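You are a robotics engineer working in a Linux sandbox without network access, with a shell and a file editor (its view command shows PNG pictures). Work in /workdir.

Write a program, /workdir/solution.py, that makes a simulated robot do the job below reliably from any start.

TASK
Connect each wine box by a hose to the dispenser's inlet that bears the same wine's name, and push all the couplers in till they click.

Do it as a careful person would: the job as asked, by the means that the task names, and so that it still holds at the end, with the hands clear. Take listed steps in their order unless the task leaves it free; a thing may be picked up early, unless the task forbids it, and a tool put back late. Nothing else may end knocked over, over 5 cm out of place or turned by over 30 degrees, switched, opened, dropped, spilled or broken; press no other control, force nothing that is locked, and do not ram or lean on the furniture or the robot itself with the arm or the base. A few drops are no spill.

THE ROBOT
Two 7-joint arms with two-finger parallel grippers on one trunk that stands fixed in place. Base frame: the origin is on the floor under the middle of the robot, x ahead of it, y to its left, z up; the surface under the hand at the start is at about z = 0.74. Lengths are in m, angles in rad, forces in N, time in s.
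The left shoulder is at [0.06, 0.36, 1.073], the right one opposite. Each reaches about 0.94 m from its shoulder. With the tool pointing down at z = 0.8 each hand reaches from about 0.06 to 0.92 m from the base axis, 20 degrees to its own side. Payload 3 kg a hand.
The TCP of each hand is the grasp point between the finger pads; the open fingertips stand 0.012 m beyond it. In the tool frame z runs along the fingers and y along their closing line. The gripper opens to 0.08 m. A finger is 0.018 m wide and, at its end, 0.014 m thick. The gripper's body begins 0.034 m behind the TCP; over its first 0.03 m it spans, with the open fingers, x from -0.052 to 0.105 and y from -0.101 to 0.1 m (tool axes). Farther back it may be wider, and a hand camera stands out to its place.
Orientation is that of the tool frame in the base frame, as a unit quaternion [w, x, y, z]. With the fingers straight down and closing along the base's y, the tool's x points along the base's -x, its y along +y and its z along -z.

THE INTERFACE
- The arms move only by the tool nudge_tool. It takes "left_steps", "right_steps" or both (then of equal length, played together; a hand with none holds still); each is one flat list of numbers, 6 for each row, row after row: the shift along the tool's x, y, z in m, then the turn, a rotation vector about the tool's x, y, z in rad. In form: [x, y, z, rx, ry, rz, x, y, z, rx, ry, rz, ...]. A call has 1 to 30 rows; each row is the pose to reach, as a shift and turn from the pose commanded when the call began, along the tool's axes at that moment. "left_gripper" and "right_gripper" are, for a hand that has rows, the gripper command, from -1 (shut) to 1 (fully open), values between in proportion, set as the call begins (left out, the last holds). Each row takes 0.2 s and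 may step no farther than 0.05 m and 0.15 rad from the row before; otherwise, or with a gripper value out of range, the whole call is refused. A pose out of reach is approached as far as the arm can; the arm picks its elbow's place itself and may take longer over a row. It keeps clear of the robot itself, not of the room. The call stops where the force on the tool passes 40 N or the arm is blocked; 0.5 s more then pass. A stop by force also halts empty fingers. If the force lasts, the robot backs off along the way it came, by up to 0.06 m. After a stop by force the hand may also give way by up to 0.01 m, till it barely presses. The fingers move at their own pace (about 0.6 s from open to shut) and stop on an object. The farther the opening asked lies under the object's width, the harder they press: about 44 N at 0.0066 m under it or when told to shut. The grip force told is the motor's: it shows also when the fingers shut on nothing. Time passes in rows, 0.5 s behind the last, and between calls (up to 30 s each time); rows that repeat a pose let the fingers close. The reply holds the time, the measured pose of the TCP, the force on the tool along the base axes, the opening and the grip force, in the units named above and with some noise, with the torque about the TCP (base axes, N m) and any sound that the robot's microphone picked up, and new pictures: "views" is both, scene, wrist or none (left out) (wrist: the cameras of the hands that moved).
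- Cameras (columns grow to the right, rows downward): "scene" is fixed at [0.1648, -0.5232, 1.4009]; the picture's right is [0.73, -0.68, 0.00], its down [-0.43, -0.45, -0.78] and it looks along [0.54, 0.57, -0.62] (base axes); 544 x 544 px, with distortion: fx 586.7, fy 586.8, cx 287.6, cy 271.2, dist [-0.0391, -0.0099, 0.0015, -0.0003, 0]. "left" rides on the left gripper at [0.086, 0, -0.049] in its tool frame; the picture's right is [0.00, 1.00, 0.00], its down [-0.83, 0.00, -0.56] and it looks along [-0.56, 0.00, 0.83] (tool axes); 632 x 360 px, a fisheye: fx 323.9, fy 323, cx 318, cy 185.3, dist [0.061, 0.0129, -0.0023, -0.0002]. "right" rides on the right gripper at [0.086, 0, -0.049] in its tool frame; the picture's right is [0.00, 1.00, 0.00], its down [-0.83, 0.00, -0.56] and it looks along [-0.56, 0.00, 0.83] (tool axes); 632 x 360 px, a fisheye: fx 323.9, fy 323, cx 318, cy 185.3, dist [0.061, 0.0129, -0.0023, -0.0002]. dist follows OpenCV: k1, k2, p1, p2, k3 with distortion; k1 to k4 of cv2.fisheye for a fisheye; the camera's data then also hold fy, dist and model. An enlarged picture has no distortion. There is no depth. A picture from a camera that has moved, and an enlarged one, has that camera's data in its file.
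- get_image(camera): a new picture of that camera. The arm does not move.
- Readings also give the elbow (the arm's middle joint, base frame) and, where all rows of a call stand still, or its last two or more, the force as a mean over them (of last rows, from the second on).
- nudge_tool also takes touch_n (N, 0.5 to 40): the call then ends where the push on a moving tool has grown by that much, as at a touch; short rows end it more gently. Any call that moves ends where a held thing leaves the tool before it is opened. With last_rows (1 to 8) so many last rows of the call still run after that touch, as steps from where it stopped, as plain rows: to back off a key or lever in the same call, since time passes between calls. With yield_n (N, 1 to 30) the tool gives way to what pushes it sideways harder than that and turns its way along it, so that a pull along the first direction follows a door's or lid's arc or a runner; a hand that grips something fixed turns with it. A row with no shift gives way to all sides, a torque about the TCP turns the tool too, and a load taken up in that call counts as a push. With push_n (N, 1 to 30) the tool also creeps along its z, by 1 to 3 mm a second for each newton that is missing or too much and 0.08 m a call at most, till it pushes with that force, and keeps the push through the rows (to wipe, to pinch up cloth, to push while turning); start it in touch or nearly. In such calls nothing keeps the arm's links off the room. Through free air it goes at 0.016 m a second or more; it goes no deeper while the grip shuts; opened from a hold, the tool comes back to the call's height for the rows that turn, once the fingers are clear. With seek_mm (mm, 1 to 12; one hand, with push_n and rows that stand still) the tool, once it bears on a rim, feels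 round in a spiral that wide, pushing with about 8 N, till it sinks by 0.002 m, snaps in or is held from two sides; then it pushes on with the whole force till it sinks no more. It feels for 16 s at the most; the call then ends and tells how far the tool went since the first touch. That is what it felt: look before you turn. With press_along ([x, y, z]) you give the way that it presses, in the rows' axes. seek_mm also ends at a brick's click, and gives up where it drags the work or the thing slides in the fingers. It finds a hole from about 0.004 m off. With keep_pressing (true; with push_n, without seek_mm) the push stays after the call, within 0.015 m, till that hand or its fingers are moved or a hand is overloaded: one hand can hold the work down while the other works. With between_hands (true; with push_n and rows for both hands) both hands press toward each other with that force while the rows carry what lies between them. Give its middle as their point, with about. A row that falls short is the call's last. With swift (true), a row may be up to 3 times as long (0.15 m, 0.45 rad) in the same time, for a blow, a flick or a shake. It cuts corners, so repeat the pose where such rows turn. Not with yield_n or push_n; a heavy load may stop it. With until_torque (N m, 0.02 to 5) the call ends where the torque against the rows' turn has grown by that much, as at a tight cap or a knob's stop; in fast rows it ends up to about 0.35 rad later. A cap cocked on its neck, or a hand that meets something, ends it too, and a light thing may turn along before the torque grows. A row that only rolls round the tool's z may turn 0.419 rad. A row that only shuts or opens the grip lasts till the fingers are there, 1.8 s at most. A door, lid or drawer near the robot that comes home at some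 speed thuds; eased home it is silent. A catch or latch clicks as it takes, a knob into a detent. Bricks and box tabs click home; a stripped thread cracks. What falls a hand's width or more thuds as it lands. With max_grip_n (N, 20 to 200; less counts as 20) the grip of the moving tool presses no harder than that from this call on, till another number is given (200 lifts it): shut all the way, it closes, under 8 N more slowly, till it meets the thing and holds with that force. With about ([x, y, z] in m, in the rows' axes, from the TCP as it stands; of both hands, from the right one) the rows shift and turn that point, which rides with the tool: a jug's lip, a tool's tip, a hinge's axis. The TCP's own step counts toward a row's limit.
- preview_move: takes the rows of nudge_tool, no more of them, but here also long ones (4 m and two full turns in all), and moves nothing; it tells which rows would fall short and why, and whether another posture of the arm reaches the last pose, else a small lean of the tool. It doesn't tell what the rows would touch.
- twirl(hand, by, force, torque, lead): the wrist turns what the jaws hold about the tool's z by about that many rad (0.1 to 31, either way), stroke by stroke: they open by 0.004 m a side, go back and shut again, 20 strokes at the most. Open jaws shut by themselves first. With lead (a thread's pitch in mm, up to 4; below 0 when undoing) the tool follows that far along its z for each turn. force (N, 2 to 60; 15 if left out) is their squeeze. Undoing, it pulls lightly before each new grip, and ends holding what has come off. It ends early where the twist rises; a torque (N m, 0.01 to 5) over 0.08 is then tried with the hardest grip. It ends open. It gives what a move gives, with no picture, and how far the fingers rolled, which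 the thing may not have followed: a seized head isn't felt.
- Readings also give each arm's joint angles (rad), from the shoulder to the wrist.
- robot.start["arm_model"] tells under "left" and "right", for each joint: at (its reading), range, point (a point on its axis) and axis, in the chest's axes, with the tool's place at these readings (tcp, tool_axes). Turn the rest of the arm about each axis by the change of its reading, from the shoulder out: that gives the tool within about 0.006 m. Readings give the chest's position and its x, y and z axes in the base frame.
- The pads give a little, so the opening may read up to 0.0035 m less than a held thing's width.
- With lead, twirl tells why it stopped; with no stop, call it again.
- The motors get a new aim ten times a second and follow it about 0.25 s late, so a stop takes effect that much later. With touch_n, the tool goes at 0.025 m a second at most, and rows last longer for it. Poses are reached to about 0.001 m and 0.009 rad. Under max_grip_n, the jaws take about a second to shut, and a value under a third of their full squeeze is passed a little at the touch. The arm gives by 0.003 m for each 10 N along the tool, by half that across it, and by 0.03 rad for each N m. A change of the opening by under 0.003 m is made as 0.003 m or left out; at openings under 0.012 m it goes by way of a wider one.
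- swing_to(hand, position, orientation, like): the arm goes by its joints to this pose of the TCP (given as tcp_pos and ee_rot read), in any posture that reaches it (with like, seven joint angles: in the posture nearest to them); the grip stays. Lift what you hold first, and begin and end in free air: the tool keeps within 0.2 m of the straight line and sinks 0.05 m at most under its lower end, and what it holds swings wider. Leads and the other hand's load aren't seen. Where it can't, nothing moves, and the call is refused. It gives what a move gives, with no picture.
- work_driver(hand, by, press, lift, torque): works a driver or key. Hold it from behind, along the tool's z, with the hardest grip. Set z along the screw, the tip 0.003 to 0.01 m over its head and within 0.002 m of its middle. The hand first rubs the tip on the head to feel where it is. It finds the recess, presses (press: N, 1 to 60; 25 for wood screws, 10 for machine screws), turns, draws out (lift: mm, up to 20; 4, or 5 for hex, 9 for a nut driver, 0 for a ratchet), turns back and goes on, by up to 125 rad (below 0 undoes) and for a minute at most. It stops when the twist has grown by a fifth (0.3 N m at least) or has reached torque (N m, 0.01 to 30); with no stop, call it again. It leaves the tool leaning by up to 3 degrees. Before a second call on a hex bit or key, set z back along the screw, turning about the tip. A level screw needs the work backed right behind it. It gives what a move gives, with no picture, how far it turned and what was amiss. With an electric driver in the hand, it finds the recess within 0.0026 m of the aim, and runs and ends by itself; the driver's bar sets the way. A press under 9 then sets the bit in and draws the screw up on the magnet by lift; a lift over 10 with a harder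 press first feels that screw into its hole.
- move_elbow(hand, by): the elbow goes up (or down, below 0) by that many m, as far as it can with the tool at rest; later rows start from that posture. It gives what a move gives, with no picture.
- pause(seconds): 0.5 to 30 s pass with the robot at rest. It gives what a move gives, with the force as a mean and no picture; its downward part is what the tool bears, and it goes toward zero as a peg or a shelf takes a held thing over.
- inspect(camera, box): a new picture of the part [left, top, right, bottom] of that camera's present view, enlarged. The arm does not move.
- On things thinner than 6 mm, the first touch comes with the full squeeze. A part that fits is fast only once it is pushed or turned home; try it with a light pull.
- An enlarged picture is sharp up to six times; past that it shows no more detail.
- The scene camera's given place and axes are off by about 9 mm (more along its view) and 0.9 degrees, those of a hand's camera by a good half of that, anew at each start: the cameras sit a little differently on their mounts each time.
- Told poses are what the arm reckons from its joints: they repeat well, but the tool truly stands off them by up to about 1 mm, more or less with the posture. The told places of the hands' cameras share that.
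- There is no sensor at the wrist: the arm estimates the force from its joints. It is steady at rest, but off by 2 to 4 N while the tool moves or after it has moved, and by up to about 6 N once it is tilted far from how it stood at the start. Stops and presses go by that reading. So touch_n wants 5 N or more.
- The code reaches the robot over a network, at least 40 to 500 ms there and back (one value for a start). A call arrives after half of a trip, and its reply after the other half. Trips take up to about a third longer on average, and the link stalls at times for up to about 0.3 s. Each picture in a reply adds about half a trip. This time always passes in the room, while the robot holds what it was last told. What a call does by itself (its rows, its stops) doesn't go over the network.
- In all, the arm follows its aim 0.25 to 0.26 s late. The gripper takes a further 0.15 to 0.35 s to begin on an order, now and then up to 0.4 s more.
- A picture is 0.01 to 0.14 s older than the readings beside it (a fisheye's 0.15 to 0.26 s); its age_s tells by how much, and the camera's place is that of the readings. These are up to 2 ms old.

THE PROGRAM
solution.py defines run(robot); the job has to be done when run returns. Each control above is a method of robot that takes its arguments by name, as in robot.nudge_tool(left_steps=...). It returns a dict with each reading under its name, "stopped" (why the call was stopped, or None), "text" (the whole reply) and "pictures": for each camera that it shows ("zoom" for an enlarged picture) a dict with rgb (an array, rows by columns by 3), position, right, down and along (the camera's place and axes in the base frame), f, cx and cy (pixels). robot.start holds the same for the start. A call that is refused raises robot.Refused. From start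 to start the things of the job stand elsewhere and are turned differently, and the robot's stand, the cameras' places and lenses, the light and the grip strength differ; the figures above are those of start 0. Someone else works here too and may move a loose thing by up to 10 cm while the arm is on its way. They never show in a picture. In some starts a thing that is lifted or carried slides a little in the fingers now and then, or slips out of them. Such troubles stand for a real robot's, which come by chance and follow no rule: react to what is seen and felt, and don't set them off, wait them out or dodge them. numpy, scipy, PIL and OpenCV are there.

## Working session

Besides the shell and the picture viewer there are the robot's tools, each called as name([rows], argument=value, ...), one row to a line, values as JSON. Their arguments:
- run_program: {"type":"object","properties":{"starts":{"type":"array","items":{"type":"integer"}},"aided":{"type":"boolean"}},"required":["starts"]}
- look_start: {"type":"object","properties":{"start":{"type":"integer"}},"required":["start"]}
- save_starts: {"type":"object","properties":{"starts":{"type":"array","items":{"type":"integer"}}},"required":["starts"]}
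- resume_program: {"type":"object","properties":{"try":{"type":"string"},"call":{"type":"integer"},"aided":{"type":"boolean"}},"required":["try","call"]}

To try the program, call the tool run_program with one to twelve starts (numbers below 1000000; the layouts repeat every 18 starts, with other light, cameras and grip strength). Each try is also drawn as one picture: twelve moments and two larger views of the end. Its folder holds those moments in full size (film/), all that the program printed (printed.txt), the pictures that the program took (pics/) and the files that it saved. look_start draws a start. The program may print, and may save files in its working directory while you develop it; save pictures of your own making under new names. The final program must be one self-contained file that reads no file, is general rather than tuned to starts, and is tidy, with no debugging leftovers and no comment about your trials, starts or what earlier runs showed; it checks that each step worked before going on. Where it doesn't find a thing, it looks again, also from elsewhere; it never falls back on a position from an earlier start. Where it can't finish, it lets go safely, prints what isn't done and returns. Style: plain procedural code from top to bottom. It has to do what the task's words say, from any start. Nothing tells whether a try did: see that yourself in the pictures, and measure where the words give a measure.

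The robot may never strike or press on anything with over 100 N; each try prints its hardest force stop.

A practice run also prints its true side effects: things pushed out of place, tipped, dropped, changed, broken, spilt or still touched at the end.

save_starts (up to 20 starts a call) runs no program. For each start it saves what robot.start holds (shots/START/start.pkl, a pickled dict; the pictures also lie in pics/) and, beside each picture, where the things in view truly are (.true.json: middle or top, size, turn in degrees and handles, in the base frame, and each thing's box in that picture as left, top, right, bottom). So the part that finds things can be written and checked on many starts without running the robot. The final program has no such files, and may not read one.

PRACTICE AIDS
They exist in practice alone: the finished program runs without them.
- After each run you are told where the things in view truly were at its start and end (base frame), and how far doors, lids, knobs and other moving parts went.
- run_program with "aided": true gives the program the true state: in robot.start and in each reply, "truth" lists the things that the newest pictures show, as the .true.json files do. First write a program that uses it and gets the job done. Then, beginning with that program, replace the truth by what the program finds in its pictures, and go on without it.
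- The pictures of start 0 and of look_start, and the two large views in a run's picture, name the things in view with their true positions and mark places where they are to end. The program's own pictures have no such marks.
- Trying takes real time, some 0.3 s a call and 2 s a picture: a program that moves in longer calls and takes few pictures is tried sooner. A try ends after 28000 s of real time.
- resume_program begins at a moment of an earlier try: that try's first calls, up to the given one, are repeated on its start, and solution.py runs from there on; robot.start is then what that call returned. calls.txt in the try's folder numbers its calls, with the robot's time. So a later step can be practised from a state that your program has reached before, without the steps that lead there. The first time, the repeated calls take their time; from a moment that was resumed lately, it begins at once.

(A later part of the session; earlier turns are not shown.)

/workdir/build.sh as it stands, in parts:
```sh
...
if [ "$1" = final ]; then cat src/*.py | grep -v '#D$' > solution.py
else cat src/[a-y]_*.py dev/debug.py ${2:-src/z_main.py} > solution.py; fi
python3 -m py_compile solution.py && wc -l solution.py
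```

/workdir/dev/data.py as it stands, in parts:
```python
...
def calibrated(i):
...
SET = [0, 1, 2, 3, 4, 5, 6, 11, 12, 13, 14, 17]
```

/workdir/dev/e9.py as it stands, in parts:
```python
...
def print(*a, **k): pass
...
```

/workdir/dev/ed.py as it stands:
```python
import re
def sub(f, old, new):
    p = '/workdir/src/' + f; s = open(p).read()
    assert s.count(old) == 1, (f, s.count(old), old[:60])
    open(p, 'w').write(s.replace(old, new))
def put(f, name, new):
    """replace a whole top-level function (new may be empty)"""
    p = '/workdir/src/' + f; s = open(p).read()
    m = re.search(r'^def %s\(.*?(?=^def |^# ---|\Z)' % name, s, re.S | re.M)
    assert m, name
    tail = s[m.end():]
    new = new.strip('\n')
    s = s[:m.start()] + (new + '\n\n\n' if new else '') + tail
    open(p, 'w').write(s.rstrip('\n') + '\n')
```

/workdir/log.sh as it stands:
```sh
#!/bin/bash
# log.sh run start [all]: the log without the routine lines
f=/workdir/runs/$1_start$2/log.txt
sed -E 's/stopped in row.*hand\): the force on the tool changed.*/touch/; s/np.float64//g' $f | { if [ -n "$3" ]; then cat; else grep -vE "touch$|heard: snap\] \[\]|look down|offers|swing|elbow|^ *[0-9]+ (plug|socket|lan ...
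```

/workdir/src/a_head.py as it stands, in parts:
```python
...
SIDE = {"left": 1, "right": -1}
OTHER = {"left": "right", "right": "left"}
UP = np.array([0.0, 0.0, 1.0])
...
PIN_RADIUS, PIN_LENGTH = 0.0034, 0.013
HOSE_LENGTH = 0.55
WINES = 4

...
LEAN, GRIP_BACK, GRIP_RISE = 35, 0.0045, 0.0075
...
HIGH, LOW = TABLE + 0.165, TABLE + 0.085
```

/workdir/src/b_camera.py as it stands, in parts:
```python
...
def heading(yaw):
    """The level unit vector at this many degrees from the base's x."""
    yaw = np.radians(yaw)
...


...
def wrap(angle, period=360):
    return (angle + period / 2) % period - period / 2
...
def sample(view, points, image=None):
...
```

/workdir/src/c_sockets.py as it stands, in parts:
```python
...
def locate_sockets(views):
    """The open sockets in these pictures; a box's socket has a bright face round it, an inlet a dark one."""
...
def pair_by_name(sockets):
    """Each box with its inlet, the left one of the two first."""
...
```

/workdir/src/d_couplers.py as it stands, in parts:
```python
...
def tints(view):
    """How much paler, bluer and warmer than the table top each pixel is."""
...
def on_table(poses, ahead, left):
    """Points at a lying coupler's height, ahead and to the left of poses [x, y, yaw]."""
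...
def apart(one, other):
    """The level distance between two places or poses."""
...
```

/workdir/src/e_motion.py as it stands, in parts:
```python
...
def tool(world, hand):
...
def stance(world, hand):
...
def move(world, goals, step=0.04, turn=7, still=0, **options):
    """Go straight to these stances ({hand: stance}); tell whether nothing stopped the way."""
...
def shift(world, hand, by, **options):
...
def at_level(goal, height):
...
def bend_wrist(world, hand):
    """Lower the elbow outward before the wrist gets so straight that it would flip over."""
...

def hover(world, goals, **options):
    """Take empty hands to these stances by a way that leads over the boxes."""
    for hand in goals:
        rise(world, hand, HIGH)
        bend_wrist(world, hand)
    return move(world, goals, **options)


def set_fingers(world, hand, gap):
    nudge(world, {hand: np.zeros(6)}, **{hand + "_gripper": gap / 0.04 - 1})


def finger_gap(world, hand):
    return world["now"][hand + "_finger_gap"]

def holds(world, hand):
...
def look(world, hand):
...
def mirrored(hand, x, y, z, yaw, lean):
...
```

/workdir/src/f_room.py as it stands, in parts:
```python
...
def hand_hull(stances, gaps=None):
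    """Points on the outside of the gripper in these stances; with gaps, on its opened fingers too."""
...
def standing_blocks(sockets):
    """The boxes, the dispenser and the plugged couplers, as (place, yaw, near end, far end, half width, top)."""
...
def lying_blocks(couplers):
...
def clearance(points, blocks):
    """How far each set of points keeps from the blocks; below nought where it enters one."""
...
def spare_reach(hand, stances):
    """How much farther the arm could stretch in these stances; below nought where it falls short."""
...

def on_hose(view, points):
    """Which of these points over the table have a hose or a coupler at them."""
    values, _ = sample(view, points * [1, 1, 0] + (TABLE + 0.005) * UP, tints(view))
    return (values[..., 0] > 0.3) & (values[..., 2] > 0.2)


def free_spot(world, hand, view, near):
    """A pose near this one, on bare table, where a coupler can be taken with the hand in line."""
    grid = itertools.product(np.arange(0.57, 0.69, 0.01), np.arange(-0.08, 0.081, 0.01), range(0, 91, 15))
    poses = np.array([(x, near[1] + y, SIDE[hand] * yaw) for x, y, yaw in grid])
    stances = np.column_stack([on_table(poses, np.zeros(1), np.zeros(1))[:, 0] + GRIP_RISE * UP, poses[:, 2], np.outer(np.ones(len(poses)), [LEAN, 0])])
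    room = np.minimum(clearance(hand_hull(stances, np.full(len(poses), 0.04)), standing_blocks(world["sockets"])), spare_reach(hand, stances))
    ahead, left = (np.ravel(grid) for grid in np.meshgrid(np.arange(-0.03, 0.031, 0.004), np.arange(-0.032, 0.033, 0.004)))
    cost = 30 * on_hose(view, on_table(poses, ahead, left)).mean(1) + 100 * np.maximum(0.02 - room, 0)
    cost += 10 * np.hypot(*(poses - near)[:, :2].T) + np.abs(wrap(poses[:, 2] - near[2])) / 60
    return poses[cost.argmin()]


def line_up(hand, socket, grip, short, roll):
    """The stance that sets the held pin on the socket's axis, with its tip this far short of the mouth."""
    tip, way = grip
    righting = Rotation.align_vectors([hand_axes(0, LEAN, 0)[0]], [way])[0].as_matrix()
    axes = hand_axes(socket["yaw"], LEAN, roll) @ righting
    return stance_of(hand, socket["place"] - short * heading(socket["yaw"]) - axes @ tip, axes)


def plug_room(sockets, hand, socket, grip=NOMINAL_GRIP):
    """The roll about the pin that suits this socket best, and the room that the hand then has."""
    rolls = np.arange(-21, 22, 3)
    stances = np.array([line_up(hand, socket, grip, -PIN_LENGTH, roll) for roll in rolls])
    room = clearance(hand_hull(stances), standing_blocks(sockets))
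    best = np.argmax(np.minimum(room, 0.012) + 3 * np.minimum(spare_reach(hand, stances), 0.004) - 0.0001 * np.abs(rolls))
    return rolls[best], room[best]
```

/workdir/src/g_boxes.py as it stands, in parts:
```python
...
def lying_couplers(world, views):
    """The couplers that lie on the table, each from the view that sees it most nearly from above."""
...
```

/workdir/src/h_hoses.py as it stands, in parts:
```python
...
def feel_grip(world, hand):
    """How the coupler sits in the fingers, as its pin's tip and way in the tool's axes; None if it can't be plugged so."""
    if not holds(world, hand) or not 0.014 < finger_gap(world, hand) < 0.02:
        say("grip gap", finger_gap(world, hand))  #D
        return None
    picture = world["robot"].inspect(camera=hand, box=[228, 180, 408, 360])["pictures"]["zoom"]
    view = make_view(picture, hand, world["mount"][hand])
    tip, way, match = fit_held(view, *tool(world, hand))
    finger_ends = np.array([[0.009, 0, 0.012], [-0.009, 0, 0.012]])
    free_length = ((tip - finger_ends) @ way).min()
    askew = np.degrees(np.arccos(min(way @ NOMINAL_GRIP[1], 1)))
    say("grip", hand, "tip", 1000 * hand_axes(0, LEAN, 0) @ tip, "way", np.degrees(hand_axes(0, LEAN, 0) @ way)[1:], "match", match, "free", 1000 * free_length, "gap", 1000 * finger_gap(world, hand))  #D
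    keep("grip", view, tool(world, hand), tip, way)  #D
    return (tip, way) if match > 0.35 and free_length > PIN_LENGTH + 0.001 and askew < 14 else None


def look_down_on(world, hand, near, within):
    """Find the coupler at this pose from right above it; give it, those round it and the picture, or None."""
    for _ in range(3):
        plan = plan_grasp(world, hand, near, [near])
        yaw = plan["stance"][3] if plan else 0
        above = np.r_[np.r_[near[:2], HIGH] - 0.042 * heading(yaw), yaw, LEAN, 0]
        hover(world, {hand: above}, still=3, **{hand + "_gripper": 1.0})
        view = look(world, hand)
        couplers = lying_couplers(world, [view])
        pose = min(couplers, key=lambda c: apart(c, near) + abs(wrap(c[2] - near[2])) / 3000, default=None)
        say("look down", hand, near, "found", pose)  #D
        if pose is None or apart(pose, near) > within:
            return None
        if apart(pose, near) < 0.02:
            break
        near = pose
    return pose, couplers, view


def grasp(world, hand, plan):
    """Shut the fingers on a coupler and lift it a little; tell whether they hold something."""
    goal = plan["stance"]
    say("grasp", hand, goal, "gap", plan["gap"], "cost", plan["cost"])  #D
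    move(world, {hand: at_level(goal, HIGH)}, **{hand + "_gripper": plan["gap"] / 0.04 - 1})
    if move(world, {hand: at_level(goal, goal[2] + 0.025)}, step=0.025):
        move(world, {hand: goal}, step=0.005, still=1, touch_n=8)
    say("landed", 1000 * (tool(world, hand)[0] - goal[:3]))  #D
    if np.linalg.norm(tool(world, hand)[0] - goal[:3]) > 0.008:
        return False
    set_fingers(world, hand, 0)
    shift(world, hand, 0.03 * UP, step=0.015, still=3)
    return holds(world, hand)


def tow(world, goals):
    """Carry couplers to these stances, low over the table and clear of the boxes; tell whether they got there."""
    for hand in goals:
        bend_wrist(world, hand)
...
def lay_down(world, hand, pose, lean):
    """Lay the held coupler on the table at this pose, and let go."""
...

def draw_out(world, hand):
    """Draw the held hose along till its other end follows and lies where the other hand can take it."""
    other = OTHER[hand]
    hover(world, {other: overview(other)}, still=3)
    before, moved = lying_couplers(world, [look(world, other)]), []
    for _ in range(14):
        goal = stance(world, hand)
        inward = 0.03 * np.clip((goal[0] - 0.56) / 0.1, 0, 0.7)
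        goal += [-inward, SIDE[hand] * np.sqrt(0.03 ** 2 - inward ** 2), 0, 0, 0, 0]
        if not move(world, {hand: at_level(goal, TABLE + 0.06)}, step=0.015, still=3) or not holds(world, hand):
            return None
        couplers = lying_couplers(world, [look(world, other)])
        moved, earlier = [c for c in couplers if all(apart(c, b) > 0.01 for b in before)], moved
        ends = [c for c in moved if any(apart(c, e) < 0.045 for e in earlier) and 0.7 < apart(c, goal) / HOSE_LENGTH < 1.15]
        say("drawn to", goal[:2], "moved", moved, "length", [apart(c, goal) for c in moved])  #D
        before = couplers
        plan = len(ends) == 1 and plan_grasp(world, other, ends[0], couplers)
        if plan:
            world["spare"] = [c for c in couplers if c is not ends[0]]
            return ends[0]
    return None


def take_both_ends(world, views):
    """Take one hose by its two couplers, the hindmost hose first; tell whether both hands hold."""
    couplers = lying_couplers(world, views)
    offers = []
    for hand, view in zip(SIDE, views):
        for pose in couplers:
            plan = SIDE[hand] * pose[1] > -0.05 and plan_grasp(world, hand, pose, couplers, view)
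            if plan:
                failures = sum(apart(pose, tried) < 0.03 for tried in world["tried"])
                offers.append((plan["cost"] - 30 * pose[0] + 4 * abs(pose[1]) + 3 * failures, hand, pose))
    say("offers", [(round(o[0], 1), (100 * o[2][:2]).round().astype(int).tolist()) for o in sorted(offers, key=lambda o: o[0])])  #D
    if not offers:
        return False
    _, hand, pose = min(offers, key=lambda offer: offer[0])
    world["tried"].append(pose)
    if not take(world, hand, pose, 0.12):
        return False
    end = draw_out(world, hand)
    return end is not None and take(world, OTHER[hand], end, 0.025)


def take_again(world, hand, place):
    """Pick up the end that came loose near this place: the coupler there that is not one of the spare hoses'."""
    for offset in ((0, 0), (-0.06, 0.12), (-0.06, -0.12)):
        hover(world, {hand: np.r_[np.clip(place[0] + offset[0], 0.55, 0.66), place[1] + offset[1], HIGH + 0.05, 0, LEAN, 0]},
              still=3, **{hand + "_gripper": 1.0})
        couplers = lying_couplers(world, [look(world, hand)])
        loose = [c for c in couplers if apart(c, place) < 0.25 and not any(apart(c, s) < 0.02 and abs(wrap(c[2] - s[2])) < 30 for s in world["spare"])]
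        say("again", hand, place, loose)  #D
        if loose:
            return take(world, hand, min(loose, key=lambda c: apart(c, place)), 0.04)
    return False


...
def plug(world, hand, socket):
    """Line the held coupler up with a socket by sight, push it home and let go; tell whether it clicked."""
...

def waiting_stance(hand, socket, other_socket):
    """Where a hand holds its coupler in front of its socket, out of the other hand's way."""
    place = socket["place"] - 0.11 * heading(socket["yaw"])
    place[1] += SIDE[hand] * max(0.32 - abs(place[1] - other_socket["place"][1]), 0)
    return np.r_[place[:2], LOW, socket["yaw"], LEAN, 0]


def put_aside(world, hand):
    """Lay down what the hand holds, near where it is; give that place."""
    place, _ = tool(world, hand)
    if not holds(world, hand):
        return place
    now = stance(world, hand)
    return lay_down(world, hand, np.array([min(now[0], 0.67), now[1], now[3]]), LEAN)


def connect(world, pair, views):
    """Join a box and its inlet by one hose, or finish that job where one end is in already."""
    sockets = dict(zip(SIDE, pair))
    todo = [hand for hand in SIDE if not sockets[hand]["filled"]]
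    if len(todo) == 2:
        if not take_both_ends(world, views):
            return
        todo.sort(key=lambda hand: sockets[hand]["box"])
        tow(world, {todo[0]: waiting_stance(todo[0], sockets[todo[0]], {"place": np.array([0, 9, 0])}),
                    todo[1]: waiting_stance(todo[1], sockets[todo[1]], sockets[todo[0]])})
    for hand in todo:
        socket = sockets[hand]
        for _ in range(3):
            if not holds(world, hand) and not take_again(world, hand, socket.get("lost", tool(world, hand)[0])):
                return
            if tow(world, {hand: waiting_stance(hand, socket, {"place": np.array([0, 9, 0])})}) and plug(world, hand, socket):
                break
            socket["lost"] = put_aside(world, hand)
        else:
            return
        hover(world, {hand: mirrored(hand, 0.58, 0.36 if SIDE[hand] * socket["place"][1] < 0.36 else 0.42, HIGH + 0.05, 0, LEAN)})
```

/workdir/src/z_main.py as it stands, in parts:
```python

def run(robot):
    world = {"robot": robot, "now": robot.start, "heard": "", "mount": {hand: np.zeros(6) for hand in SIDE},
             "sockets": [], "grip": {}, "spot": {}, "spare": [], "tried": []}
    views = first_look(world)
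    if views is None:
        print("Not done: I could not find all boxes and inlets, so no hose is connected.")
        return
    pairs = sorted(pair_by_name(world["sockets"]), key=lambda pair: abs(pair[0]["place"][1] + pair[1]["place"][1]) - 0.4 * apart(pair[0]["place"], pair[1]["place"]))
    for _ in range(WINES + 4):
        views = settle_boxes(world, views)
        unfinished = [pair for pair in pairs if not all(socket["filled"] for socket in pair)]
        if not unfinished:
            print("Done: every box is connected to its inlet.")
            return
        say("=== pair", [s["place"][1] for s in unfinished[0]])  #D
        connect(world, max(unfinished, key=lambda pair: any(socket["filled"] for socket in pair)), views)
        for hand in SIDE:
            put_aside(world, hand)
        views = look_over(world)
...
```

```bash
cd /workdir && cp -r src /tmp/src_022 && cat > /tmp/e.py <<'E'
exec(open('/workdir/dev/ed.py').read())
sub('a_head.py', 'HOSE_LENGTH = 0.55\n', 'HOSE_SPAN = 0.575  # between the middles of the two couplers of a straight hose\n')
put('e_motion.py', 'hover', '''
def hover(world, goals, **options):
    """Take empty hands to these stances by a way that leads over the boxes; an idle hand makes room."""
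    for hand, goal in list(goals.items()):
        idle = OTHER[hand]
        crowding = 0.47 - SIDE[hand] * (goal[1] - tool(world, idle)[0][1])
        if idle not in goals and not holds(world, idle) and crowding > 0:
            now = stance(world, idle)
            goals[idle] = np.r_[now[0], now[1] + SIDE[idle] * crowding, max(now[2], HIGH), now[3:]]
    for hand in goals:
        rise(world, hand, HIGH)
        bend_wrist(world, hand)
    return move(world, goals, **options)
''')
put('f_room.py', 'plan_grasp', '''
def on_hose(view, points):
    """Which of these points have a hose or a coupler at them."""
    values, inside = sample(view, points, tints(view))
    return inside & (values[..., 0] > 0.3) & (values[..., 2] > 0.2)


def clutter_round(view, pose):
    """The points round a lying coupler that other hoses cover."""
    ahead, left = (np.ravel(grid) for grid in np.meshgrid(*2 * [np.arange(-0.06, 0.061, 0.002)]))
    own = (np.abs(left) < np.where(np.abs(ahead) < 0.019, 0.0125, 0.007)) & (ahead < 0.031)
    points = on_table(pose, ahead, left)
    return points[on_hose(view, points) & ~own]


def plan_grasp(world, hand, pose, couplers, view):
    """The best stance and opening to take a coupler, with its cost; None where there is no room.

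    The hand lines up with the coupler where it can, else it comes askew and its fingers turn the
    coupler as they shut.  They keep off other hoses, or grip high enough to pass over them.
    """
    choices = itertools.product(range(-65, 66, 5), (25, LEAN, 42), (0.023, 0.027, 0.034, 0.045, 0.06, 0.08), (-0.005, 0, 0.005), (0, 0.005))
    twist, lean, gaps, aside, rise = np.array(list(choices)).T
    yaws = wrap(pose[2] + twist - 90 * SIDE[hand]) + 90 * SIDE[hand]
    places = on_table(pose, np.full_like(aside, -GRIP_BACK), aside * gaps / 0.05) + np.outer(GRIP_RISE + rise, UP)
    stances = np.column_stack([places, yaws, lean, 0 * lean])
    cost = (twist / 30) ** 2 + np.abs(lean - LEAN) / 20 + 10 * gaps + 40 * np.abs(aside) + 400 * rise
    fit = (spare_reach(hand, stances) > 0) & (gaps * np.cos(np.radians(twist)) > 0.02 + 0.015 * np.abs(np.sin(np.radians(twist))))
    stances, gaps, rise, cost = stances[fit], gaps[fit], rise[fit], cost[fit]
    others = lying_blocks([c for c in couplers if 0.01 < apart(c, pose) < 0.12])
    hull = hand_hull(stances, gaps)
    between = on_table(stances[:, [0, 1, 3]], np.zeros(1), np.zeros(1)) + np.outer(gaps, np.linspace(-0.5, 0.5, 9))[..., None] * heading(stances[:, 3:4] + 90)
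    room = np.min([clearance(hull, standing_blocks(world["sockets"])) - 0.003, clearance(hull, others + lying_blocks([pose])) - 0.001,
                   clearance(between, others) - 0.003], 0)
    cost += 200 * np.maximum(0.003 - room, 0) + 100 * (room < 0)
    clutter = clutter_round(view, pose) - stances[:, None, :3]
    ahead, left = ((clutter * heading(stances[:, 3:4] + turn)).sum(-1) for turn in (0, 90))
    swept = np.abs(left) < gaps[:, None] / 2 + 0.015
    cost += np.where(rise > 0, 3, 12) * np.minimum((swept & (np.abs(ahead - 0.002) < 0.008)).sum(1) / 12, 1)
    cost += np.minimum((swept & (np.abs(ahead + 0.005) < 0.02)).sum(1) / 40, 1)
    for tried in world["tried"]:
        cost += 2 * (apart(tried, pose) < 0.015) * (1 + (np.abs(stances[:, 3] - tried[3]) < 12))
    if not (cost < 100).any():
        return None
    best = cost.argmin()
    return {"stance": stances[best], "gap": gaps[best], "cost": cost[best]}
''')
s=open('/workdir/src/f_room.py').read()
i=s.index('def on_hose(view, points):\n    """Which of these points over'); j=s.index('def free_spot')
open('/workdir/src/f_room.py','w').write(s[:i]+s[j:])
sub('h_hoses.py','not 0.014 < finger_gap(world, hand) < 0.02','not 0.014 < finger_gap(world, hand) < 0.0178')
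sub('h_hoses.py','match > 0.35 and free_length > PIN_LENGTH + 0.001 and askew < 14','match > 0.45 and free_length > PIN_LENGTH + 0.001 and askew < 10')
put('h_hoses.py','look_down_on','''
def look_down_on(world, hand, near, yaw, within):
    """Find the coupler at this pose from right above it; give it, those round it and the picture, or None."""
    for _ in range(3):
        above = np.r_[np.r_[near[:2], HIGH] - 0.042 * heading(yaw), yaw, LEAN, 0]
        hover(world, {hand: above}, still=3, **{hand + "_gripper": 1.0})
        view = look(world, hand)
        couplers = lying_couplers(world, [view])
        pose = min(couplers, key=lambda c: apart(c, near) + abs(wrap(c[2] - near[2])) / 3000, default=None)
        say("look down", hand, near, "found", pose)  #D
        if pose is None or apart(pose, near) > within:
            return None
        if apart(pose, near) < 0.03:
            break
        near = pose
    return pose, couplers, view
''')
put('h_hoses.py','grasp','''
def grasp(world, hand, plan):
    """Shut the fingers on a coupler and lift it a little; tell whether they hold one thing."""
    goal = plan["stance"]
    world["tried"].append(goal)
    say("grasp", hand, goal, "gap", plan["gap"], "cost", plan["cost"])  #D
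    move(world, {hand: at_level(goal, HIGH)}, **{hand + "_gripper": plan["gap"] / 0.04 - 1})
    if move(world, {hand: at_level(goal, goal[2] + 0.02)}, step=0.02, touch_n=10):
        move(world, {hand: goal}, step=0.004, still=1, touch_n=8)
    say("landed", 1000 * (tool(world, hand)[0] - goal[:3]))  #D
    if np.linalg.norm(tool(world, hand)[0] - goal[:3]) < 0.008:
        set_fingers(world, hand, 0)
        if finger_gap(world, hand) < 0.026 and shift(world, hand, 0.03 * UP, step=0.015, still=3) and holds(world, hand):
            return True
        say("bad gap", finger_gap(world, hand))  #D
        set_fingers(world, hand, max(plan["gap"], finger_gap(world, hand) + 0.006))
    return False
''')
put('h_hoses.py','tow','''
def tow(world, goals, height=LOW):
    """Carry couplers to these stances at this height and clear of the boxes; tell whether nothing held them back."""
    for hand in goals:
        bend_wrist(world, hand)
    legs = [{hand: at_level(stance(world, hand), height) for hand in goals}, {hand: at_level(goal, height) for hand, goal in goals.items()}]
    path = np.vstack([np.linspace(legs[0][hand], legs[1][hand], 20) for hand in goals])
    if clearance(hand_hull(path, np.full(len(path), 0.02)), standing_blocks(world["sockets"])).min() < 0.004:
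        legs[1:1] = [{hand: np.r_[min(pose[0], 0.63), pose[1:]] for hand, pose in leg.items()} for leg in legs]
    for leg in legs + [goals]:
        if any(np.abs(stance(world, hand) - leg[hand]) @ [1, 1, 1, 0.002, 0.002, 0.002] > 0.006 for hand in leg):
            if not move(world, leg, step=0.025, turn=6, touch_n=12):
                return False
    return True
''')
put('h_hoses.py','take','''
def take(world, hand, near, yaw, within):
    """Pick up the coupler at this pose so that it can be plugged, laying it out anew where need be."""
    for _ in range(3):
        found = look_down_on(world, hand, near, yaw, within)
        plan = found and plan_grasp(world, hand, *found)
        if not plan:
            return False
        near, yaw = found[0], plan["stance"][3]
        if grasp(world, hand, plan):
            world["grip"][hand] = feel_grip(world, hand)
            if world["grip"][hand]:
                return True
            near = lay_down(world, hand, free_spot(world, hand, found[2], near), plan["stance"][4])
            yaw = near[2]
    return False
''')
put('h_hoses.py','draw_out','''
def outer_limit(world, hand, socket):
    """How far out on a hand's side its end may lie, if it is to reach its socket without going round a plugged hose."""
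    plugged = [SIDE[hand] * s["place"][1] for s in world["sockets"] if s["filled"]]
    return min([out - 0.035 for out in plugged if out > SIDE[hand] * socket["place"][1]], default=np.inf)


def draw_out(world, hand, limit):
    """Draw the held hose along till its other end follows, is within the limit and is free to be taken.

    The other hand watches from above.  Give that end's pose and the yaw to take it with, or None.
    """
    other, before, patience = OTHER[hand], [], 0
    for out in np.arange(max(SIDE[hand] * tool(world, hand)[0][1] + 0.01, HOSE_SPAN - limit - 0.025), HOSE_SPAN + 0.15, 0.025):
        goal = at_level(stance(world, hand), LOW)
        way = out - SIDE[hand] * goal[1]
        goal[:2] += np.clip(0.62 - goal[0], -0.6 * way, 0.6 * way), SIDE[hand] * way
        if not tow(world, {hand: goal}) or not holds(world, hand):
            return None
        if not before or SIDE[other] * tool(world, other)[0][1] > HOSE_SPAN - out + 0.06:
            hover(world, {other: mirrored(other, 0.6, HOSE_SPAN - out - 0.04, HIGH + 0.04, 0, LEAN)}, still=3, **{other + "_gripper": 1.0})
        view = look(world, other)
        couplers = lying_couplers(world, [view])
        gone = [b for b in before if all(apart(b, c) > 0.008 for c in couplers)]
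        moved = [c for c in couplers if all(apart(c, b) > 0.008 for b in before) and any(apart(c, g) < 0.04 for g in gone)]
        ends = [c for c in moved if abs(apart(c, goal) - HOSE_SPAN) < 0.025]
        before = couplers
        plan = len(ends) == 1 and plan_grasp(world, other, ends[0], couplers, view)
        say("drawn to", goal[:2], "moved", moved, "length", [apart(c, goal) for c in moved], plan and plan["cost"], world["now"][hand + "_ft_force"])  #D
        patience += len(ends)
        if plan and plan["cost"] < 1.5 + 1.2 * patience:
            world["spare"] = [c for c in couplers if c is not ends[0]]
            return ends[0], plan["stance"][3]
    return None
''')
put('h_hoses.py','take_both_ends','''
def take_first_end(world, limits, views):
    """Take a coupler that lies free, by choice of the hindmost or the foremost hose and on the side to draw it to."""
    couplers = lying_couplers(world, views)
    offers = []
    for (hand, view), pose in itertools.product(zip(SIDE, views), couplers):
        plan = plan_grasp(world, hand, pose, couplers, view)
        if plan:
            astray = 20 * max(0.1 - SIDE[hand] * pose[1], 0) + 5 * (limits[hand] < limits[OTHER[hand]])
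            offers.append((0.6 * plan["cost"] + astray - 25 * abs(pose[0] - 0.65), hand, pose, plan["stance"][3]))
    say("offers", [(round(o[0], 1), o[1][0], (100 * o[2][:2]).round().astype(int).tolist()) for o in sorted(offers, key=lambda o: o[0])])  #D
    if not offers:
        return False
    return take(world, *min(offers, key=lambda offer: offer[0])[1:], 0.12)


def take_other_end(world, limits):
    """With one end of a hose in a hand, get the other end into the other hand; tell whether both hold."""
    for _ in range(4):
        lead = next((hand for hand in SIDE if holds(world, hand)), None)
        end = lead and draw_out(world, lead, limits[OTHER[lead]])
        if not end:
            return False
        if take(world, OTHER[lead], *end, 0.025) and holds(world, lead):
            if limits[lead] >= limits[OTHER[lead]] or SIDE[lead] * tool(world, lead)[0][1] < limits[lead]:
                return True
            put_aside(world, lead)
    return False
''')
sub('h_hoses.py','''            return take(world, hand, min(loose, key=lambda c: apart(c, place)), 0.04)''',
'''            return take(world, hand, min(loose, key=lambda c: apart(c, place)), 0, 0.04)''')
put('h_hoses.py','waiting_stance','''
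def waiting_stance(socket):
    """Where a hand holds its coupler in front of a socket."""
    return np.r_[(socket["place"] - 0.11 * heading(socket["yaw"]))[:2], LOW, socket["yaw"], LEAN, 0]
''')
put('h_hoses.py','put_aside','''
def put_aside(world, hand):
    """Lay what the hand holds on the table near where it is; give that place."""
    now = stance(world, hand)
    if not holds(world, hand):
        return now[:3]
    middle = np.mean([s["place"][1] for s in world["sockets"] if not s["box"]])
    return lay_down(world, hand, np.array([np.clip(now[0], 0.6, 0.67), np.clip(now[1], middle - 0.52, middle + 0.52), now[3]]), LEAN)


def bring_hose(world, sockets, views):
    """Take a hose by both ends and hold them in front of these sockets, the box's end out of the other hand's way."""
    limits = {hand: outer_limit(world, hand, sockets[hand]) for hand in SIDE}
    goals = {hand: waiting_stance(sockets[hand]) for hand in SIDE}
    crowding = max(0.32 - goals["left"][1] + goals["right"][1], 0)
    for hand in SIDE:
        goals[hand][1] += SIDE[hand] * crowding * sockets[hand]["box"]
    if take_first_end(world, limits, views):
        for _ in range(3):
            if not take_other_end(world, limits):
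                return False
            arrived = tow(world, goals, HIGH)
            if all(holds(world, hand) for hand in SIDE):
                return arrived
    return False
''')
put('h_hoses.py','connect','''
def connect(world, pair, views):
    """Join a box and its inlet by one hose, or finish that job where one end is in already."""
    sockets = dict(zip(SIDE, pair))
    todo = sorted([hand for hand in SIDE if not sockets[hand]["filled"]], key=lambda hand: sockets[hand]["box"])
    if len(todo) == 2 and not bring_hose(world, sockets, views):
        return
    for hand in todo:
        socket = sockets[hand]
        for _ in range(3):
            if not holds(world, hand) and not take_again(world, hand, socket.get("lost", tool(world, hand)[0])):
                return
            if tow(world, {hand: waiting_stance(socket)}) and plug(world, hand, socket):
                break
            socket["lost"] = put_aside(world, hand)
        else:
            return
        hover(world, {hand: mirrored(hand, 0.58, 0.36 if SIDE[hand] * socket["place"][1] < 0.36 else 0.42, HIGH + 0.05, 0, LEAN)})
''')
sub('z_main.py','''key=lambda pair: abs(pair[0]["place"][1] + pair[1]["place"][1]) - 0.4 * apart(pair[0]["place"], pair[1]["place"]))''',
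'''key=lambda pair: plugging_turn(world, pair))''')
sub('z_main.py',''' "spot": {},''','')
sub('z_main.py','''def run(robot):''','''def plugging_turn(world, pair):
    """Short loops near the middle come first, so that later hoses have few of them to get past."""
    middle = np.mean([s["place"][1] for s in world["sockets"] if not s["box"]])
    left, right = (socket["place"][1] - middle for socket in pair)
    return left - right + 0.2 * abs(left + right)


def run(robot):''')
E
python3 /tmp/e.py && ./build.sh dev && cat > dev/t9.py <<'E'
exec(open('/workdir/dev/data.py').read())
exec(open('/workdir/src/z_main.py').read())
import time
def say(*a): pass
for i in SET:
    w,v=calibrated(i); w['sockets']=locate_sockets(v[-4:]); w['tried']=[]; w['now']={h+'_finger_gap':0 for h in SIDE}
    pairs=sorted(pair_by_name(w['sockets']),key=lambda p:plugging_turn(w,p))
    t=time.time()
    cs=lying_couplers(w,v[-4:-2])
    out=[]
    for (h,view),p in itertools.product(zip(SIDE,v[-4:-2]),cs):
        pl=plan_grasp(w,h,p,cs,view)
        if pl: out.append("%s(%d,%d) %.1f g%d z%d"%(h[0],p[0]*100,p[1]*100,pl['cost'],pl['gap']*1000,pl['stance'][2]*1000-740))
    print(i,[round(float(p[0]['place'][1]),2) for p in pairs],len(cs),"%.1fs"%(time.time()-t),*out)
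E
python3 dev/t9.py
```

```text
1104 solution.py
0 [0.28, 0.09, -0.06, 0.41] 7 0.9s l(56,27) 0.3 g27 z16 l(60,-31) 2.9 g60 z16 l(64,-18) 2.9 g60 z16 l(63,40) 0.3 g27 z16 l(74,29) 9.5 g60 z21 l(72,37) 3.1 g60 z16 r(56,27) 3.4 g60 z16 r(60,-31) 0.3 g27 z16 r(64,-18) 0.3 g27 z16 r(67,-28) 3.6 g60 z16
1 [0.23, 0.04, -0.11, 0.37] 8 1.3s l(56,28) 5.1 g27 z21 l(56,-30) 2.9 g60 z16 l(64,33) 0.3 g27 z16 l(58,35) 0.3 g27 z16 l(69,23) 0.7 g34 z16 r(56,28) 3.4 g60 z16 r(56,-30) 0.3 g27 z16 r(62,-34) 0.3 g27 z16 r(69,23) 1.8 g45 z16
2 [0.18, -0.02, -0.16, 0.3] 7 0.9s l(64,27) 0.3 g27 z16 l(63,15) 3.0 g34 z16 l(74,-20) 6.1 g80 z21 l(69,38) 4.1 g80 z16 l(76,6) 2.4 g45 z16 r(64,27) 3.4 g60 z16 r(63,15) 3.5 g60 z16 r(74,-20) 4.1 g80 z16 r(68,-43) 1.2 g45 z16 r(62,-46) 0.3 g27 z16 r(76,6) 2.4 g45 z16
3 [0.26, 0.08, -0.06, 0.39] 8 1.3s l(60,28) 0.9 g27 z16 l(59,-29) 2.9 g60 z16 l(64,-21) 1.5 g45 z16 l(66,-25) 2.9 g60 z16 l(57,36) 0.3 g27 z16 l(70,-18) 2.9 g60 z16 l(67,33) 6.3 g27 z21 l(69,40) 1.3 g45 z16 r(60,28) 2.3 g45 z16 r(59,-29) 0.3 g27 z16 r(64,-21) 5.4 g80 z16 r(66,-25) 0.6 g34 z16 r(70,-18) 1.8 g45 z16
4 [0.28, 0.08, -0.06, 0.41] 8 1.1s l(59,26) 3.4 g60 z16 l(61,-31) 3.4 g60 z16 l(64,26) 0.4 g34 z16 l(56,-32) 3.6 g60 z16 l(64,-17) 1.8 g45 z16 l(61,40) 2.2 g45 z16 r(59,26) 2.9 g60 z16 r(61,-31) 0.3 g27 z16 r(64,26) 4.2 g60 z16 r(56,-32) 0.3 g27 z16 r(64,-17) 5.4 g80 z16
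5 [0.17, -0.02, -0.16, 0.3] 7 1.2s l(58,20) 6.3 g27 z21 l(59,29) 0.3 g27 z16 l(62,-29) 2.9 g60 z16 l(66,17) 1.4 g80 z16 l(72,20) 6.7 g60 z21 r(58,20) 3.5 g45 z16 r(59,29) 3.4 g60 z16 r(62,-29) 3.3 g45 z16 r(66,17) 4.8 g80 z16 r(63,-38) 0.3 g27 z16 r(72,20) 6.7 g60 z21 r(67,-39) 1.9 g34 z16
6 [0.28, 0.09, -0.05, 0.4] 8 1.3s l(59,-28) 3.4 g60 z16 l(59,30) 0.3 g27 z16 l(65,-26) 3.4 g60 z16 l(63,-18) 3.4 g60 z16 l(67,32) 6.5 g34 z21 l(66,40) 1.1 g34 z16 l(70,40) 3.7 g45 z16 r(59,-28) 0.3 g27 z16 r(59,30) 2.9 g60 z16 r(65,-26) 0.3 g27 z16 r(63,-18) 6.3 g27 z21
11 [0.28, 0.08, -0.06, 0.41] 8 1.0s l(66,28) 6.4 g34 z21 l(62,-16) 4.2 g60 z16 l(68,36) 2.5 g45 z16 l(74,19) 2.8 g45 z16 l(64,42) 0.3 g27 z16 r(66,28) 5.3 g80 z16 r(56,-18) 0.3 g27 z16 r(62,-16) 1.2 g27 z16 r(65,-37) 0.3 g27 z16 r(72,-29) 3.8 g80 z16 r(74,19) 1.8 g60 z16
12 [0.28, 0.09, -0.05, 0.41] 8 1.3s l(58,28) 5.7 g27 z21 l(61,-31) 2.3 g45 z16 l(66,-22) 2.9 g60 z16 l(64,36) 0.3 g27 z16 l(64,-14) 3.5 g60 z16 l(73,-18) 3.4 g60 z16 l(69,40) 1.9 g60 z16 l(60,44) 1.6 g34 z16 r(58,28) 3.4 g60 z16 r(61,-31) 0.3 g27 z16 r(66,-22) 0.3 g27 z16 r(64,-14) 6.3 g27 z21 r(73,-18) 2.9 g60 z16
13 [0.28, 0.09, -0.05, 0.4] 8 1.1s l(56,-24) 5.5 g80 z16 l(58,18) 0.3 g27 z16 l(62,33) 0.3 g27 z16 l(67,-26) 2.9 g60 z16 l(67,32) 1.0 g27 z16 l(70,-19) 2.9 g60 z16 l(70,40) 2.1 g45 z16 r(56,-24) 0.3 g27 z16 r(58,18) 2.9 g60 z16 r(67,-26) 0.6 g34 z16 r(70,-19) 3.1 g45 z16 r(63,-40) 0.6 g34 z16
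14 [0.27, 0.08, -0.05, 0.4] 7 1.1s l(56,-21) 2.9 g60 z16 l(62,25) 0.3 g27 z16 l(58,-33) 3.4 g60 z16 l(68,21) 6.1 g34 z21 l(68,-23) 3.4 g60 z16 l(70,35) 5.8 g80 z16 r(56,-21) 0.6 g23 z16 r(62,25) 3.0 g60 z16 r(58,-33) 0.3 g27 z16 r(68,21) 4.3 g60 z16 r(68,-23) 0.9 g45 z16 r(63,-37) 0.3 g27 z16
17 [0.23, 0.04, -0.11, 0.35] 8 1.1s l(59,23) 0.3 g27 z16 l(62,-22) 3.4 g60 z16 l(67,18) 4.8 g27 z21 l(67,36) 0.6 g34 z16 l(72,34) 6.0 g80 z16 r(59,23) 2.9 g60 z16 r(62,-22) 0.3 g27 z16 r(67,18) 3.4 g60 z16 r(60,-36) 0.3 g27 z16 r(71,-25) 4.6 g80 z16 r(70,-40) 3.9 g60 z16
```

run_program(starts=[14,3])

```text
start 14: the program ran to its end; ended at 796 s after 389 calls; force stops 0; side effects: none; picture: runs/023_start14/film.png
truly, at the start (base frame, m): wine hose middle [0.563, 0.082, 0.744]; hose coupler middle [0.565, 0.378, 0.749], turned 0.0 degrees; hose coupler middle [0.561, -0.215, 0.749], turned 0.0 degrees; wine hose middle [0.605, -0.036, 0.744]; hose coupler middle [0.63, 0.259, 0.749], turned -5.0 degrees; hose coupler middle [0.581, -0.332, 0.749], turned -5.0 degrees; wine hose middle [0.66, -0.08, 0.744]; hose coupler middle [0.681, 0.216, 0.749], turned -4.0 degrees; hose coupler middle [0.64, -0.376, 0.749], turned -4.0 degrees; wine hose middle [0.699, 0.061, 0.744]; hose coupler middle [0.708, 0.358, 0.749], turned -2.0 degrees; hose coupler middle [0.69, -0.235, 0.749], turned -2.0 degrees
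truly, at the end (base frame, m): wine hose middle [0.624, 0.215, 0.765]; hose coupler middle [0.776, 0.274, 0.79], turned -88.0 degrees; hose coupler middle [0.776, 0.155, 0.79], turned -90.0 degrees; wine hose middle [0.636, -0.043, 0.763]; hose coupler middle [0.776, 0.085, 0.79], turned -90.0 degrees; hose coupler middle [0.777, -0.184, 0.79], turned 91.0 degrees; wine hose middle [0.634, -0.19, 0.763]; hose coupler middle [0.776, -0.055, 0.79], turned -90.0 degrees; hose coupler middle [0.775, -0.311, 0.79], turned 93.0 degrees; wine hose middle [0.659, 0.209, 0.763]; hose coupler middle [0.777, 0.406, 0.79], turned -90.0 degrees; hose coupler middle [0.776, 0.015, 0.79], turned 90.0 degrees; rose wine box middle [0.875, -0.185, 0.807], turned -91.0 degrees; red wine box middle [0.874, 0.277, 0.807], turned -88.0 degrees; tawny wine box middle [0.874, -0.306, 0.807], turned -87.0 degrees; white wine box middle [0.876, 0.406, 0.807], turned -90.0 degrees
Done: every box is connected to its inlet.

start 3: the program ran to its end; ended at 1339 s after 634 calls; force stops 0; side effects: none; picture: runs/023_start3/film.png
truly, at the start (base frame, m): wine hose middle [0.586, -0.004, 0.745]; hose coupler middle [0.602, 0.291, 0.749], turned -8.0 degrees; hose coupler middle [0.596, -0.299, 0.749], turned 2.0 degrees; wine hose middle [0.582, 0.071, 0.746]; hose coupler middle [0.575, 0.365, 0.749], turned -3.0 degrees; hose coupler middle [0.648, -0.216, 0.749], turned 20.0 degrees; wine hose middle [0.668, 0.04, 0.744]; hose coupler middle [0.675, 0.337, 0.749], turned -1.0 degrees; hose coupler middle [0.666, -0.257, 0.749], turned 2.0 degrees; wine hose middle [0.701, 0.111, 0.744]; hose coupler middle [0.694, 0.408, 0.749], turned 1.0 degrees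; hose coupler middle [0.708, -0.185, 0.749], turned 1.0 degrees; tawny wine box middle [0.817, -0.323, 0.807], turned -98.0 degrees; rose wine box middle [0.87, -0.175, 0.807], turned -90.0 degrees
truly, at the end (base frame, m): wine hose middle [0.579, -0.035, 0.753]; hose coupler middle [0.776, 0.085, 0.79], turned -87.0 degrees; hose coupler middle [0.598, -0.278, 0.749], turned 37.0 degrees; wine hose middle [0.627, 0.217, 0.763]; hose coupler middle [0.775, 0.268, 0.79], turned -85.0 degrees; hose coupler middle [0.776, 0.155, 0.79], turned 93.0 degrees; wine hose middle [0.586, 0.028, 0.744]; hose coupler middle [0.671, 0.299, 0.749], turned -28.0 degrees; hose coupler middle [0.649, -0.238, 0.749], turned 35.0 degrees; wine hose middle [0.701, 0.111, 0.744]; hose coupler middle [0.694, 0.408, 0.749], turned 1.0 degrees; hose coupler middle [0.71, -0.185, 0.749], turned 3.0 degrees; rose wine box middle [0.876, -0.175, 0.807], turned -90.0 degrees; red wine box middle [0.874, 0.272, 0.807], turned -87.0 degrees; tawny wine box middle [0.87, -0.33, 0.807], turned -98.0 degrees; white wine box middle [0.864, 0.448, 0.807], turned -68.0 degrees
Not done: 5 sockets are still open.
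```

```bash
cd /workdir && ./log.sh 023 14 all | grep -vE "heard: snap\] \[\]|look down|swing|elbow|^ *[0-9]+ (plug|socket|slid|ease)" | cut -c1-150 | head -120
```

```text
  100 === pair [0.270 0.155]
  100 offers [(-2.0 l [56 38]) (-1.9 r [56 -21]) (-1.2 r [58 -33]) (-0.400 r [69 -23]) (-0.400 l [63 26]) (-0.200 l [71 36]) (-0.100 r [64 -38]) (1.9 
  106 grasp left [0.564 0.371 0.756 89.0 35.0 0.000] gap 0.027 cost 0.270
  116 landed [-0.181 -0.191 -0.500]
  119 grip left tip [32.3 -0.372 -7.9] way [0.381 -0.252] match 0.661 free 18.0 gap 16.4
  127 drawn to [0.570 0.382] moved [] length [] False [0.200 -1.0 -1.9]
  129 drawn to [0.585 0.407] moved [[0.560 -0.169 -90.0]] length [0.576] 0.270 [-1.6 -0.200 -1.3]
  133 grasp right [0.560 -0.165 0.756 -90.0 35.0 0.000] gap 0.027 cost 0.270
  143 landed [0.500 0.050 0.600]
  146 grip right tip [31.9 -1.4 -8.3] way [-0.426 -0.557] match 0.625 free 17.7 gap 16.4
  174 grip right tip [28.8 -1.8 -14.2] way [-1.7 -9.7] match 0.464 free 16.0 gap 16.4
  180    ! right [[0.757 0.154 0.800 1.8 44.9 11.9]] touch
  184 grip right tip [28.3 -1.9 -14.9] way [-1.6 -11.4] match 0.429 free 15.9 gap 16.4
  184 lay down right [0.670 0.154 2.1]
  194    ! right [[0.665 0.155 0.762 2.3 35.2 0.107]] touch
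  198 again right [0.665 0.154 2.1] [[0.654 0.124 -23.0] [0.681 0.216 84.0] [0.629 0.260 83.0] [0.707 0.360 88.0]]
  200 grasp right [0.651 0.126 0.756 -23.0 35.0 0.000] gap 0.027 cost 0.320
  210 landed [0.071 -0.174 0.800]
  214 grip right tip [32.9 -1.6 -7.9] way [-0.347 -0.369] match 0.692 free 18.7 gap 16.6
  221 grip right tip [30.7 -1.7 -12.9] way [-2.1 -9.4] match 0.465 free 17.6 gap 16.6
  227    ! right [[0.756 0.154 0.798 2.4 44.9 11.7]] touch
  231 grip right tip [30.6 -1.6 -13.1] way [-1.5 -9.4] match 0.438 free 17.6 gap 16.6
  231 lay down right [0.670 0.154 2.0]
  242    ! right [[0.666 0.153 0.762 2.2 35.1 0.253]] touch
  246 again right [0.666 0.153 2.0] [[0.661 0.131 -19.0] [0.682 0.217 85.0] [0.629 0.260 85.0] [0.708 0.361 88.0]]
  249 grasp right [0.656 0.125 0.756 -7.0 35.0 0.000] gap 0.080 cost 4.1
  258 landed [0.271 0.415 -0.200]
  261 grip right tip [30.4 -0.513 -0.517] way [0.917 3.9] match 0.647 free 16.3 gap 16.6
  269 grip right tip [30.2 -0.364 -0.736] way [1.1 4.0] match 0.619 free 16.2 gap 16.6
  276    ! right [[0.763 0.154 0.793 -0.952 30.7 20.9]] touch
  279 push {'push_n': 28, 'yield_n': 3} short -13.1 [-0.292 30.5 20.9] [-24.8 2.8 1.4] heard: snap
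  298 grip left tip [32.2 -0.275 -7.6] way [0.042 0.279] match 0.647 free 18.0 gap 16.4
  306    ! left [[0.761 0.269 0.797 3.2 34.8 -0.269]] touch
  309 push {'push_n': 28, 'yield_n': 3} short -14.4 [2.5 34.0 -0.298] [-26.0 1.6 -1.6] heard: snap
  322 === pair [0.085 -0.184]
  322 offers [(-1.2 r [58 -33]) (-0.400 r [69 -23]) (-0.100 r [64 -38]) (4.6 l [63 26]) (6.8 l [68 22]) (7.2 l [71 36]) (8.0 r [63 26]) (10.6 r [68 22
  328 grasp right [0.581 -0.326 0.756 -95.0 35.0 0.000] gap 0.027 cost 0.270
  338 landed [-0.002 -0.542 -0.100]
  341 grip right tip [31.8 -1.4 -7.6] way [-0.073 -0.071] match 0.605 free 17.5 gap 16.4
  352 drawn to [0.620 -0.431] moved [] length [] False [0.500 -0.500 -2.8]
  354 drawn to [0.620 -0.456] moved [[0.620 0.122 91.0]] length [0.578] 0.270 [0.400 -1.1 -3.1]
  359 grasp left [0.621 0.116 0.756 92.0 35.0 0.000] gap 0.027 cost 0.270
  369 landed [0.334 -0.143 0.000]
  372 grip left tip [27.2 -1.9 -20.5] way [-4.1 -12.4] match 0.398 free 16.1 gap 16.4
  372 lay down left [0.580 0.101 90.0]
  387 grasp left [0.575 0.111 0.756 90.0 35.0 0.000] gap 0.027 cost 0.270
  397 landed [-0.350 -0.550 0.200]
  401 grip left tip [32.4 -0.008 -8.5] way [0.611 -0.012] match 0.655 free 18.1 gap 16.4
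  423 grip left tip [32.1 0.420 -8.1] way [0.701 -0.045] match 0.646 free 17.9 gap 16.4
  430    ! left [[0.761 0.084 0.798 -0.656 34.8 0.206]] touch
  433 push {'push_n': 28, 'yield_n': 3} short -13.6 [-0.286 34.2 -0.152] [-27.4 2.2 -0.100] heard: snap
  445 grip right tip [30.7 -1.0 -7.7] way [-0.404 0.406] match 0.628 free 16.4 gap 16.4
  452    ! right [[0.764 -0.184 0.798 -0.294 34.7 0.212]] touch
  455 push {'push_n': 28, 'yield_n': 3} short -13.3 [-0.658 33.8 0.200] [-29.5 -1.6 0.500] heard: snap
  466 === pair [-0.055 -0.313]
  466 offers [(-0.100 r [64 -38]) (1.0 r [69 -23]) (6.9 l [68 22]) (7.2 l [71 36]) (10.6 r [68 22]) (13.6 l [69 -23])]
  472 grasp right [0.639 -0.369 0.756 -93.0 35.0 0.000] gap 0.027 cost 0.270
  482 landed [-0.295 -0.253 0.000]
  486 grip right tip [32.4 -1.9 -7.6] way [-0.978 -0.242] match 0.597 free 18.1 gap 16.6
  498 drawn to [0.620 -0.501] moved [] length [] False [-1.1 0.200 -2.9]
  500 drawn to [0.620 -0.526] moved [[0.667 0.050 85.0]] length [0.577] 4.0 [0.100 -0.700 -2.6]
  502 drawn to [0.620 -0.551] moved [[0.665 0.025 85.0]] length [0.577] 6.3 [1.4 -1.0 -2.7]
  504 drawn to [0.620 -0.576] moved [[0.662 0.001 85.0]] length [0.578] 5.8 [0.600 -1.2 -2.6]
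  508 drawn to [0.620 -0.601] moved [[0.660 -0.024 85.0]] length [0.578] 4.3 [1.0 -1.4 -3.3]
  511 grasp left [0.653 -0.029 0.756 31.0 35.0 0.000] gap 0.060 cost 4.3
  521 landed [-0.041 -0.470 -0.100]
  526 grip left tip [41.7 2.0 -13.2] way [3.9 -7.1] match 0.515 free 28.3 gap 16.4
  548 grip left tip [41.4 0.850 -12.8] way [1.7 -7.1] match 0.515 free 28.0 gap 16.2
  554    ! left [[0.745 -0.056 0.797 -1.6 42.4 0.260]] touch
  558 grip left tip [41.3 1.1 -12.7] way [1.6 -6.7] match 0.512 free 27.8 gap 16.2
  564    ! left [[0.745 -0.056 0.797 -1.7 41.6 0.141]] touch
  568 grip left tip [41.6 1.0 -12.7] way [1.9 -6.8] match 0.493 free 28.1 gap 16.2
  574    ! left [[0.745 -0.056 0.798 -2.0 42.0 0.163]] touch
  576 lay down left [0.670 -0.056 -2.0]
  585    ! left [[0.665 -0.056 0.762 -1.7 34.9 0.044]] touch
  590 again left [0.666 -0.056 -2.0] [[0.678 -0.049 9.0]]
  592 grasp left [0.673 -0.041 0.756 51.0 35.0 0.000] gap 0.080 cost 3.8
  603 landed [0.031 -0.303 0.400]
  607 grip left tip [35.4 0.074 -1.1] way [0.511 3.4] match 0.660 free 21.4 gap 16.6
  615 grip left tip [35.3 0.171 -1.1] way [0.791 3.3] match 0.648 free 21.2 gap 16.6
  622    ! left [[0.759 -0.055 0.793 -0.882 31.6 0.249]] touch
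  625 push {'push_n': 28, 'yield_n': 3} short -13.6 [-0.297 31.5 -0.631] [-27.5 0.900 0.100] heard: snap
  639 grip right tip [31.8 -0.923 -7.8] way [-0.032 0.298] match 0.606 free 17.6 gap 16.4
  646    ! right [[0.761 -0.315 0.798 4.2 34.5 0.125]] touch
  649 push {'push_n': 28, 'yield_n': 3} short -14.2 [4.2 33.6 0.299] [-27.1 1.8 -0.300] heard: snap
  663 === pair [0.405 0.015]
  663 offers [(2.2 l [71 37]) (5.1 r [69 -22]) (7.4 l [69 -22])]
  666 grasp left [0.699 0.360 0.756 24.0 42.0 0.000] gap 0.080 cost 6.0
  676 landed [-0.723 0.260 0.300]
  678 bad gap 0.039
  683 grasp left [0.693 0.362 0.756 61.0 25.0 0.000] gap 0.080 cost 4.7
  694 landed [0.044 0.481 0.200]
  697 grip left tip [35.2 -0.835 -2.3] way [-0.733 9.5] match 0.614 free 21.1 gap 16.4
  714 drawn to [0.620 0.530] moved [] length [] False [-0.400 -0.900 -2.3]
  716 drawn to [0.620 0.555] moved [[0.649 -0.007 -78.0]] length [0.562] 0.368 [0.700 -0.700 -0.600]
  720 grasp right [0.647 -0.002 0.756 -84.0 35.0 0.000] gap 0.034 cost 0.368
  730 landed [-0.150 0.296 0.500]
  733 grip right tip [32.6 -1.7 -7.3] way [-0.754 0.590] match 0.592 free 18.3 gap 16.4
  753 grip right tip [31.9 -1.3 -7.4] way [-0.845 0.822] match 0.628 free 17.6 gap 16.4
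  760    ! right [[0.762 0.015 0.798 0.362 34.3 0.008]] touch
  763 push {'push_n': 28, 'yield_n': 3} short -13.4 [0.615 33.4 0.055] [-27.6 -0.900 0.900] heard: snap
  772 grip left tip [34.9 0.078 -2.6] way [0.070 9.3] match 0.633 free 20.7 gap 16.4
  779    ! left [[0.760 0.404 0.798 0.422 25.7 -0.214]] touch
  782 push {'push_n': 28, 'yield_n': 3} short -13.5 [0.273 24.6 0.175] [-28.8 0.700 1.8] heard: snap
```

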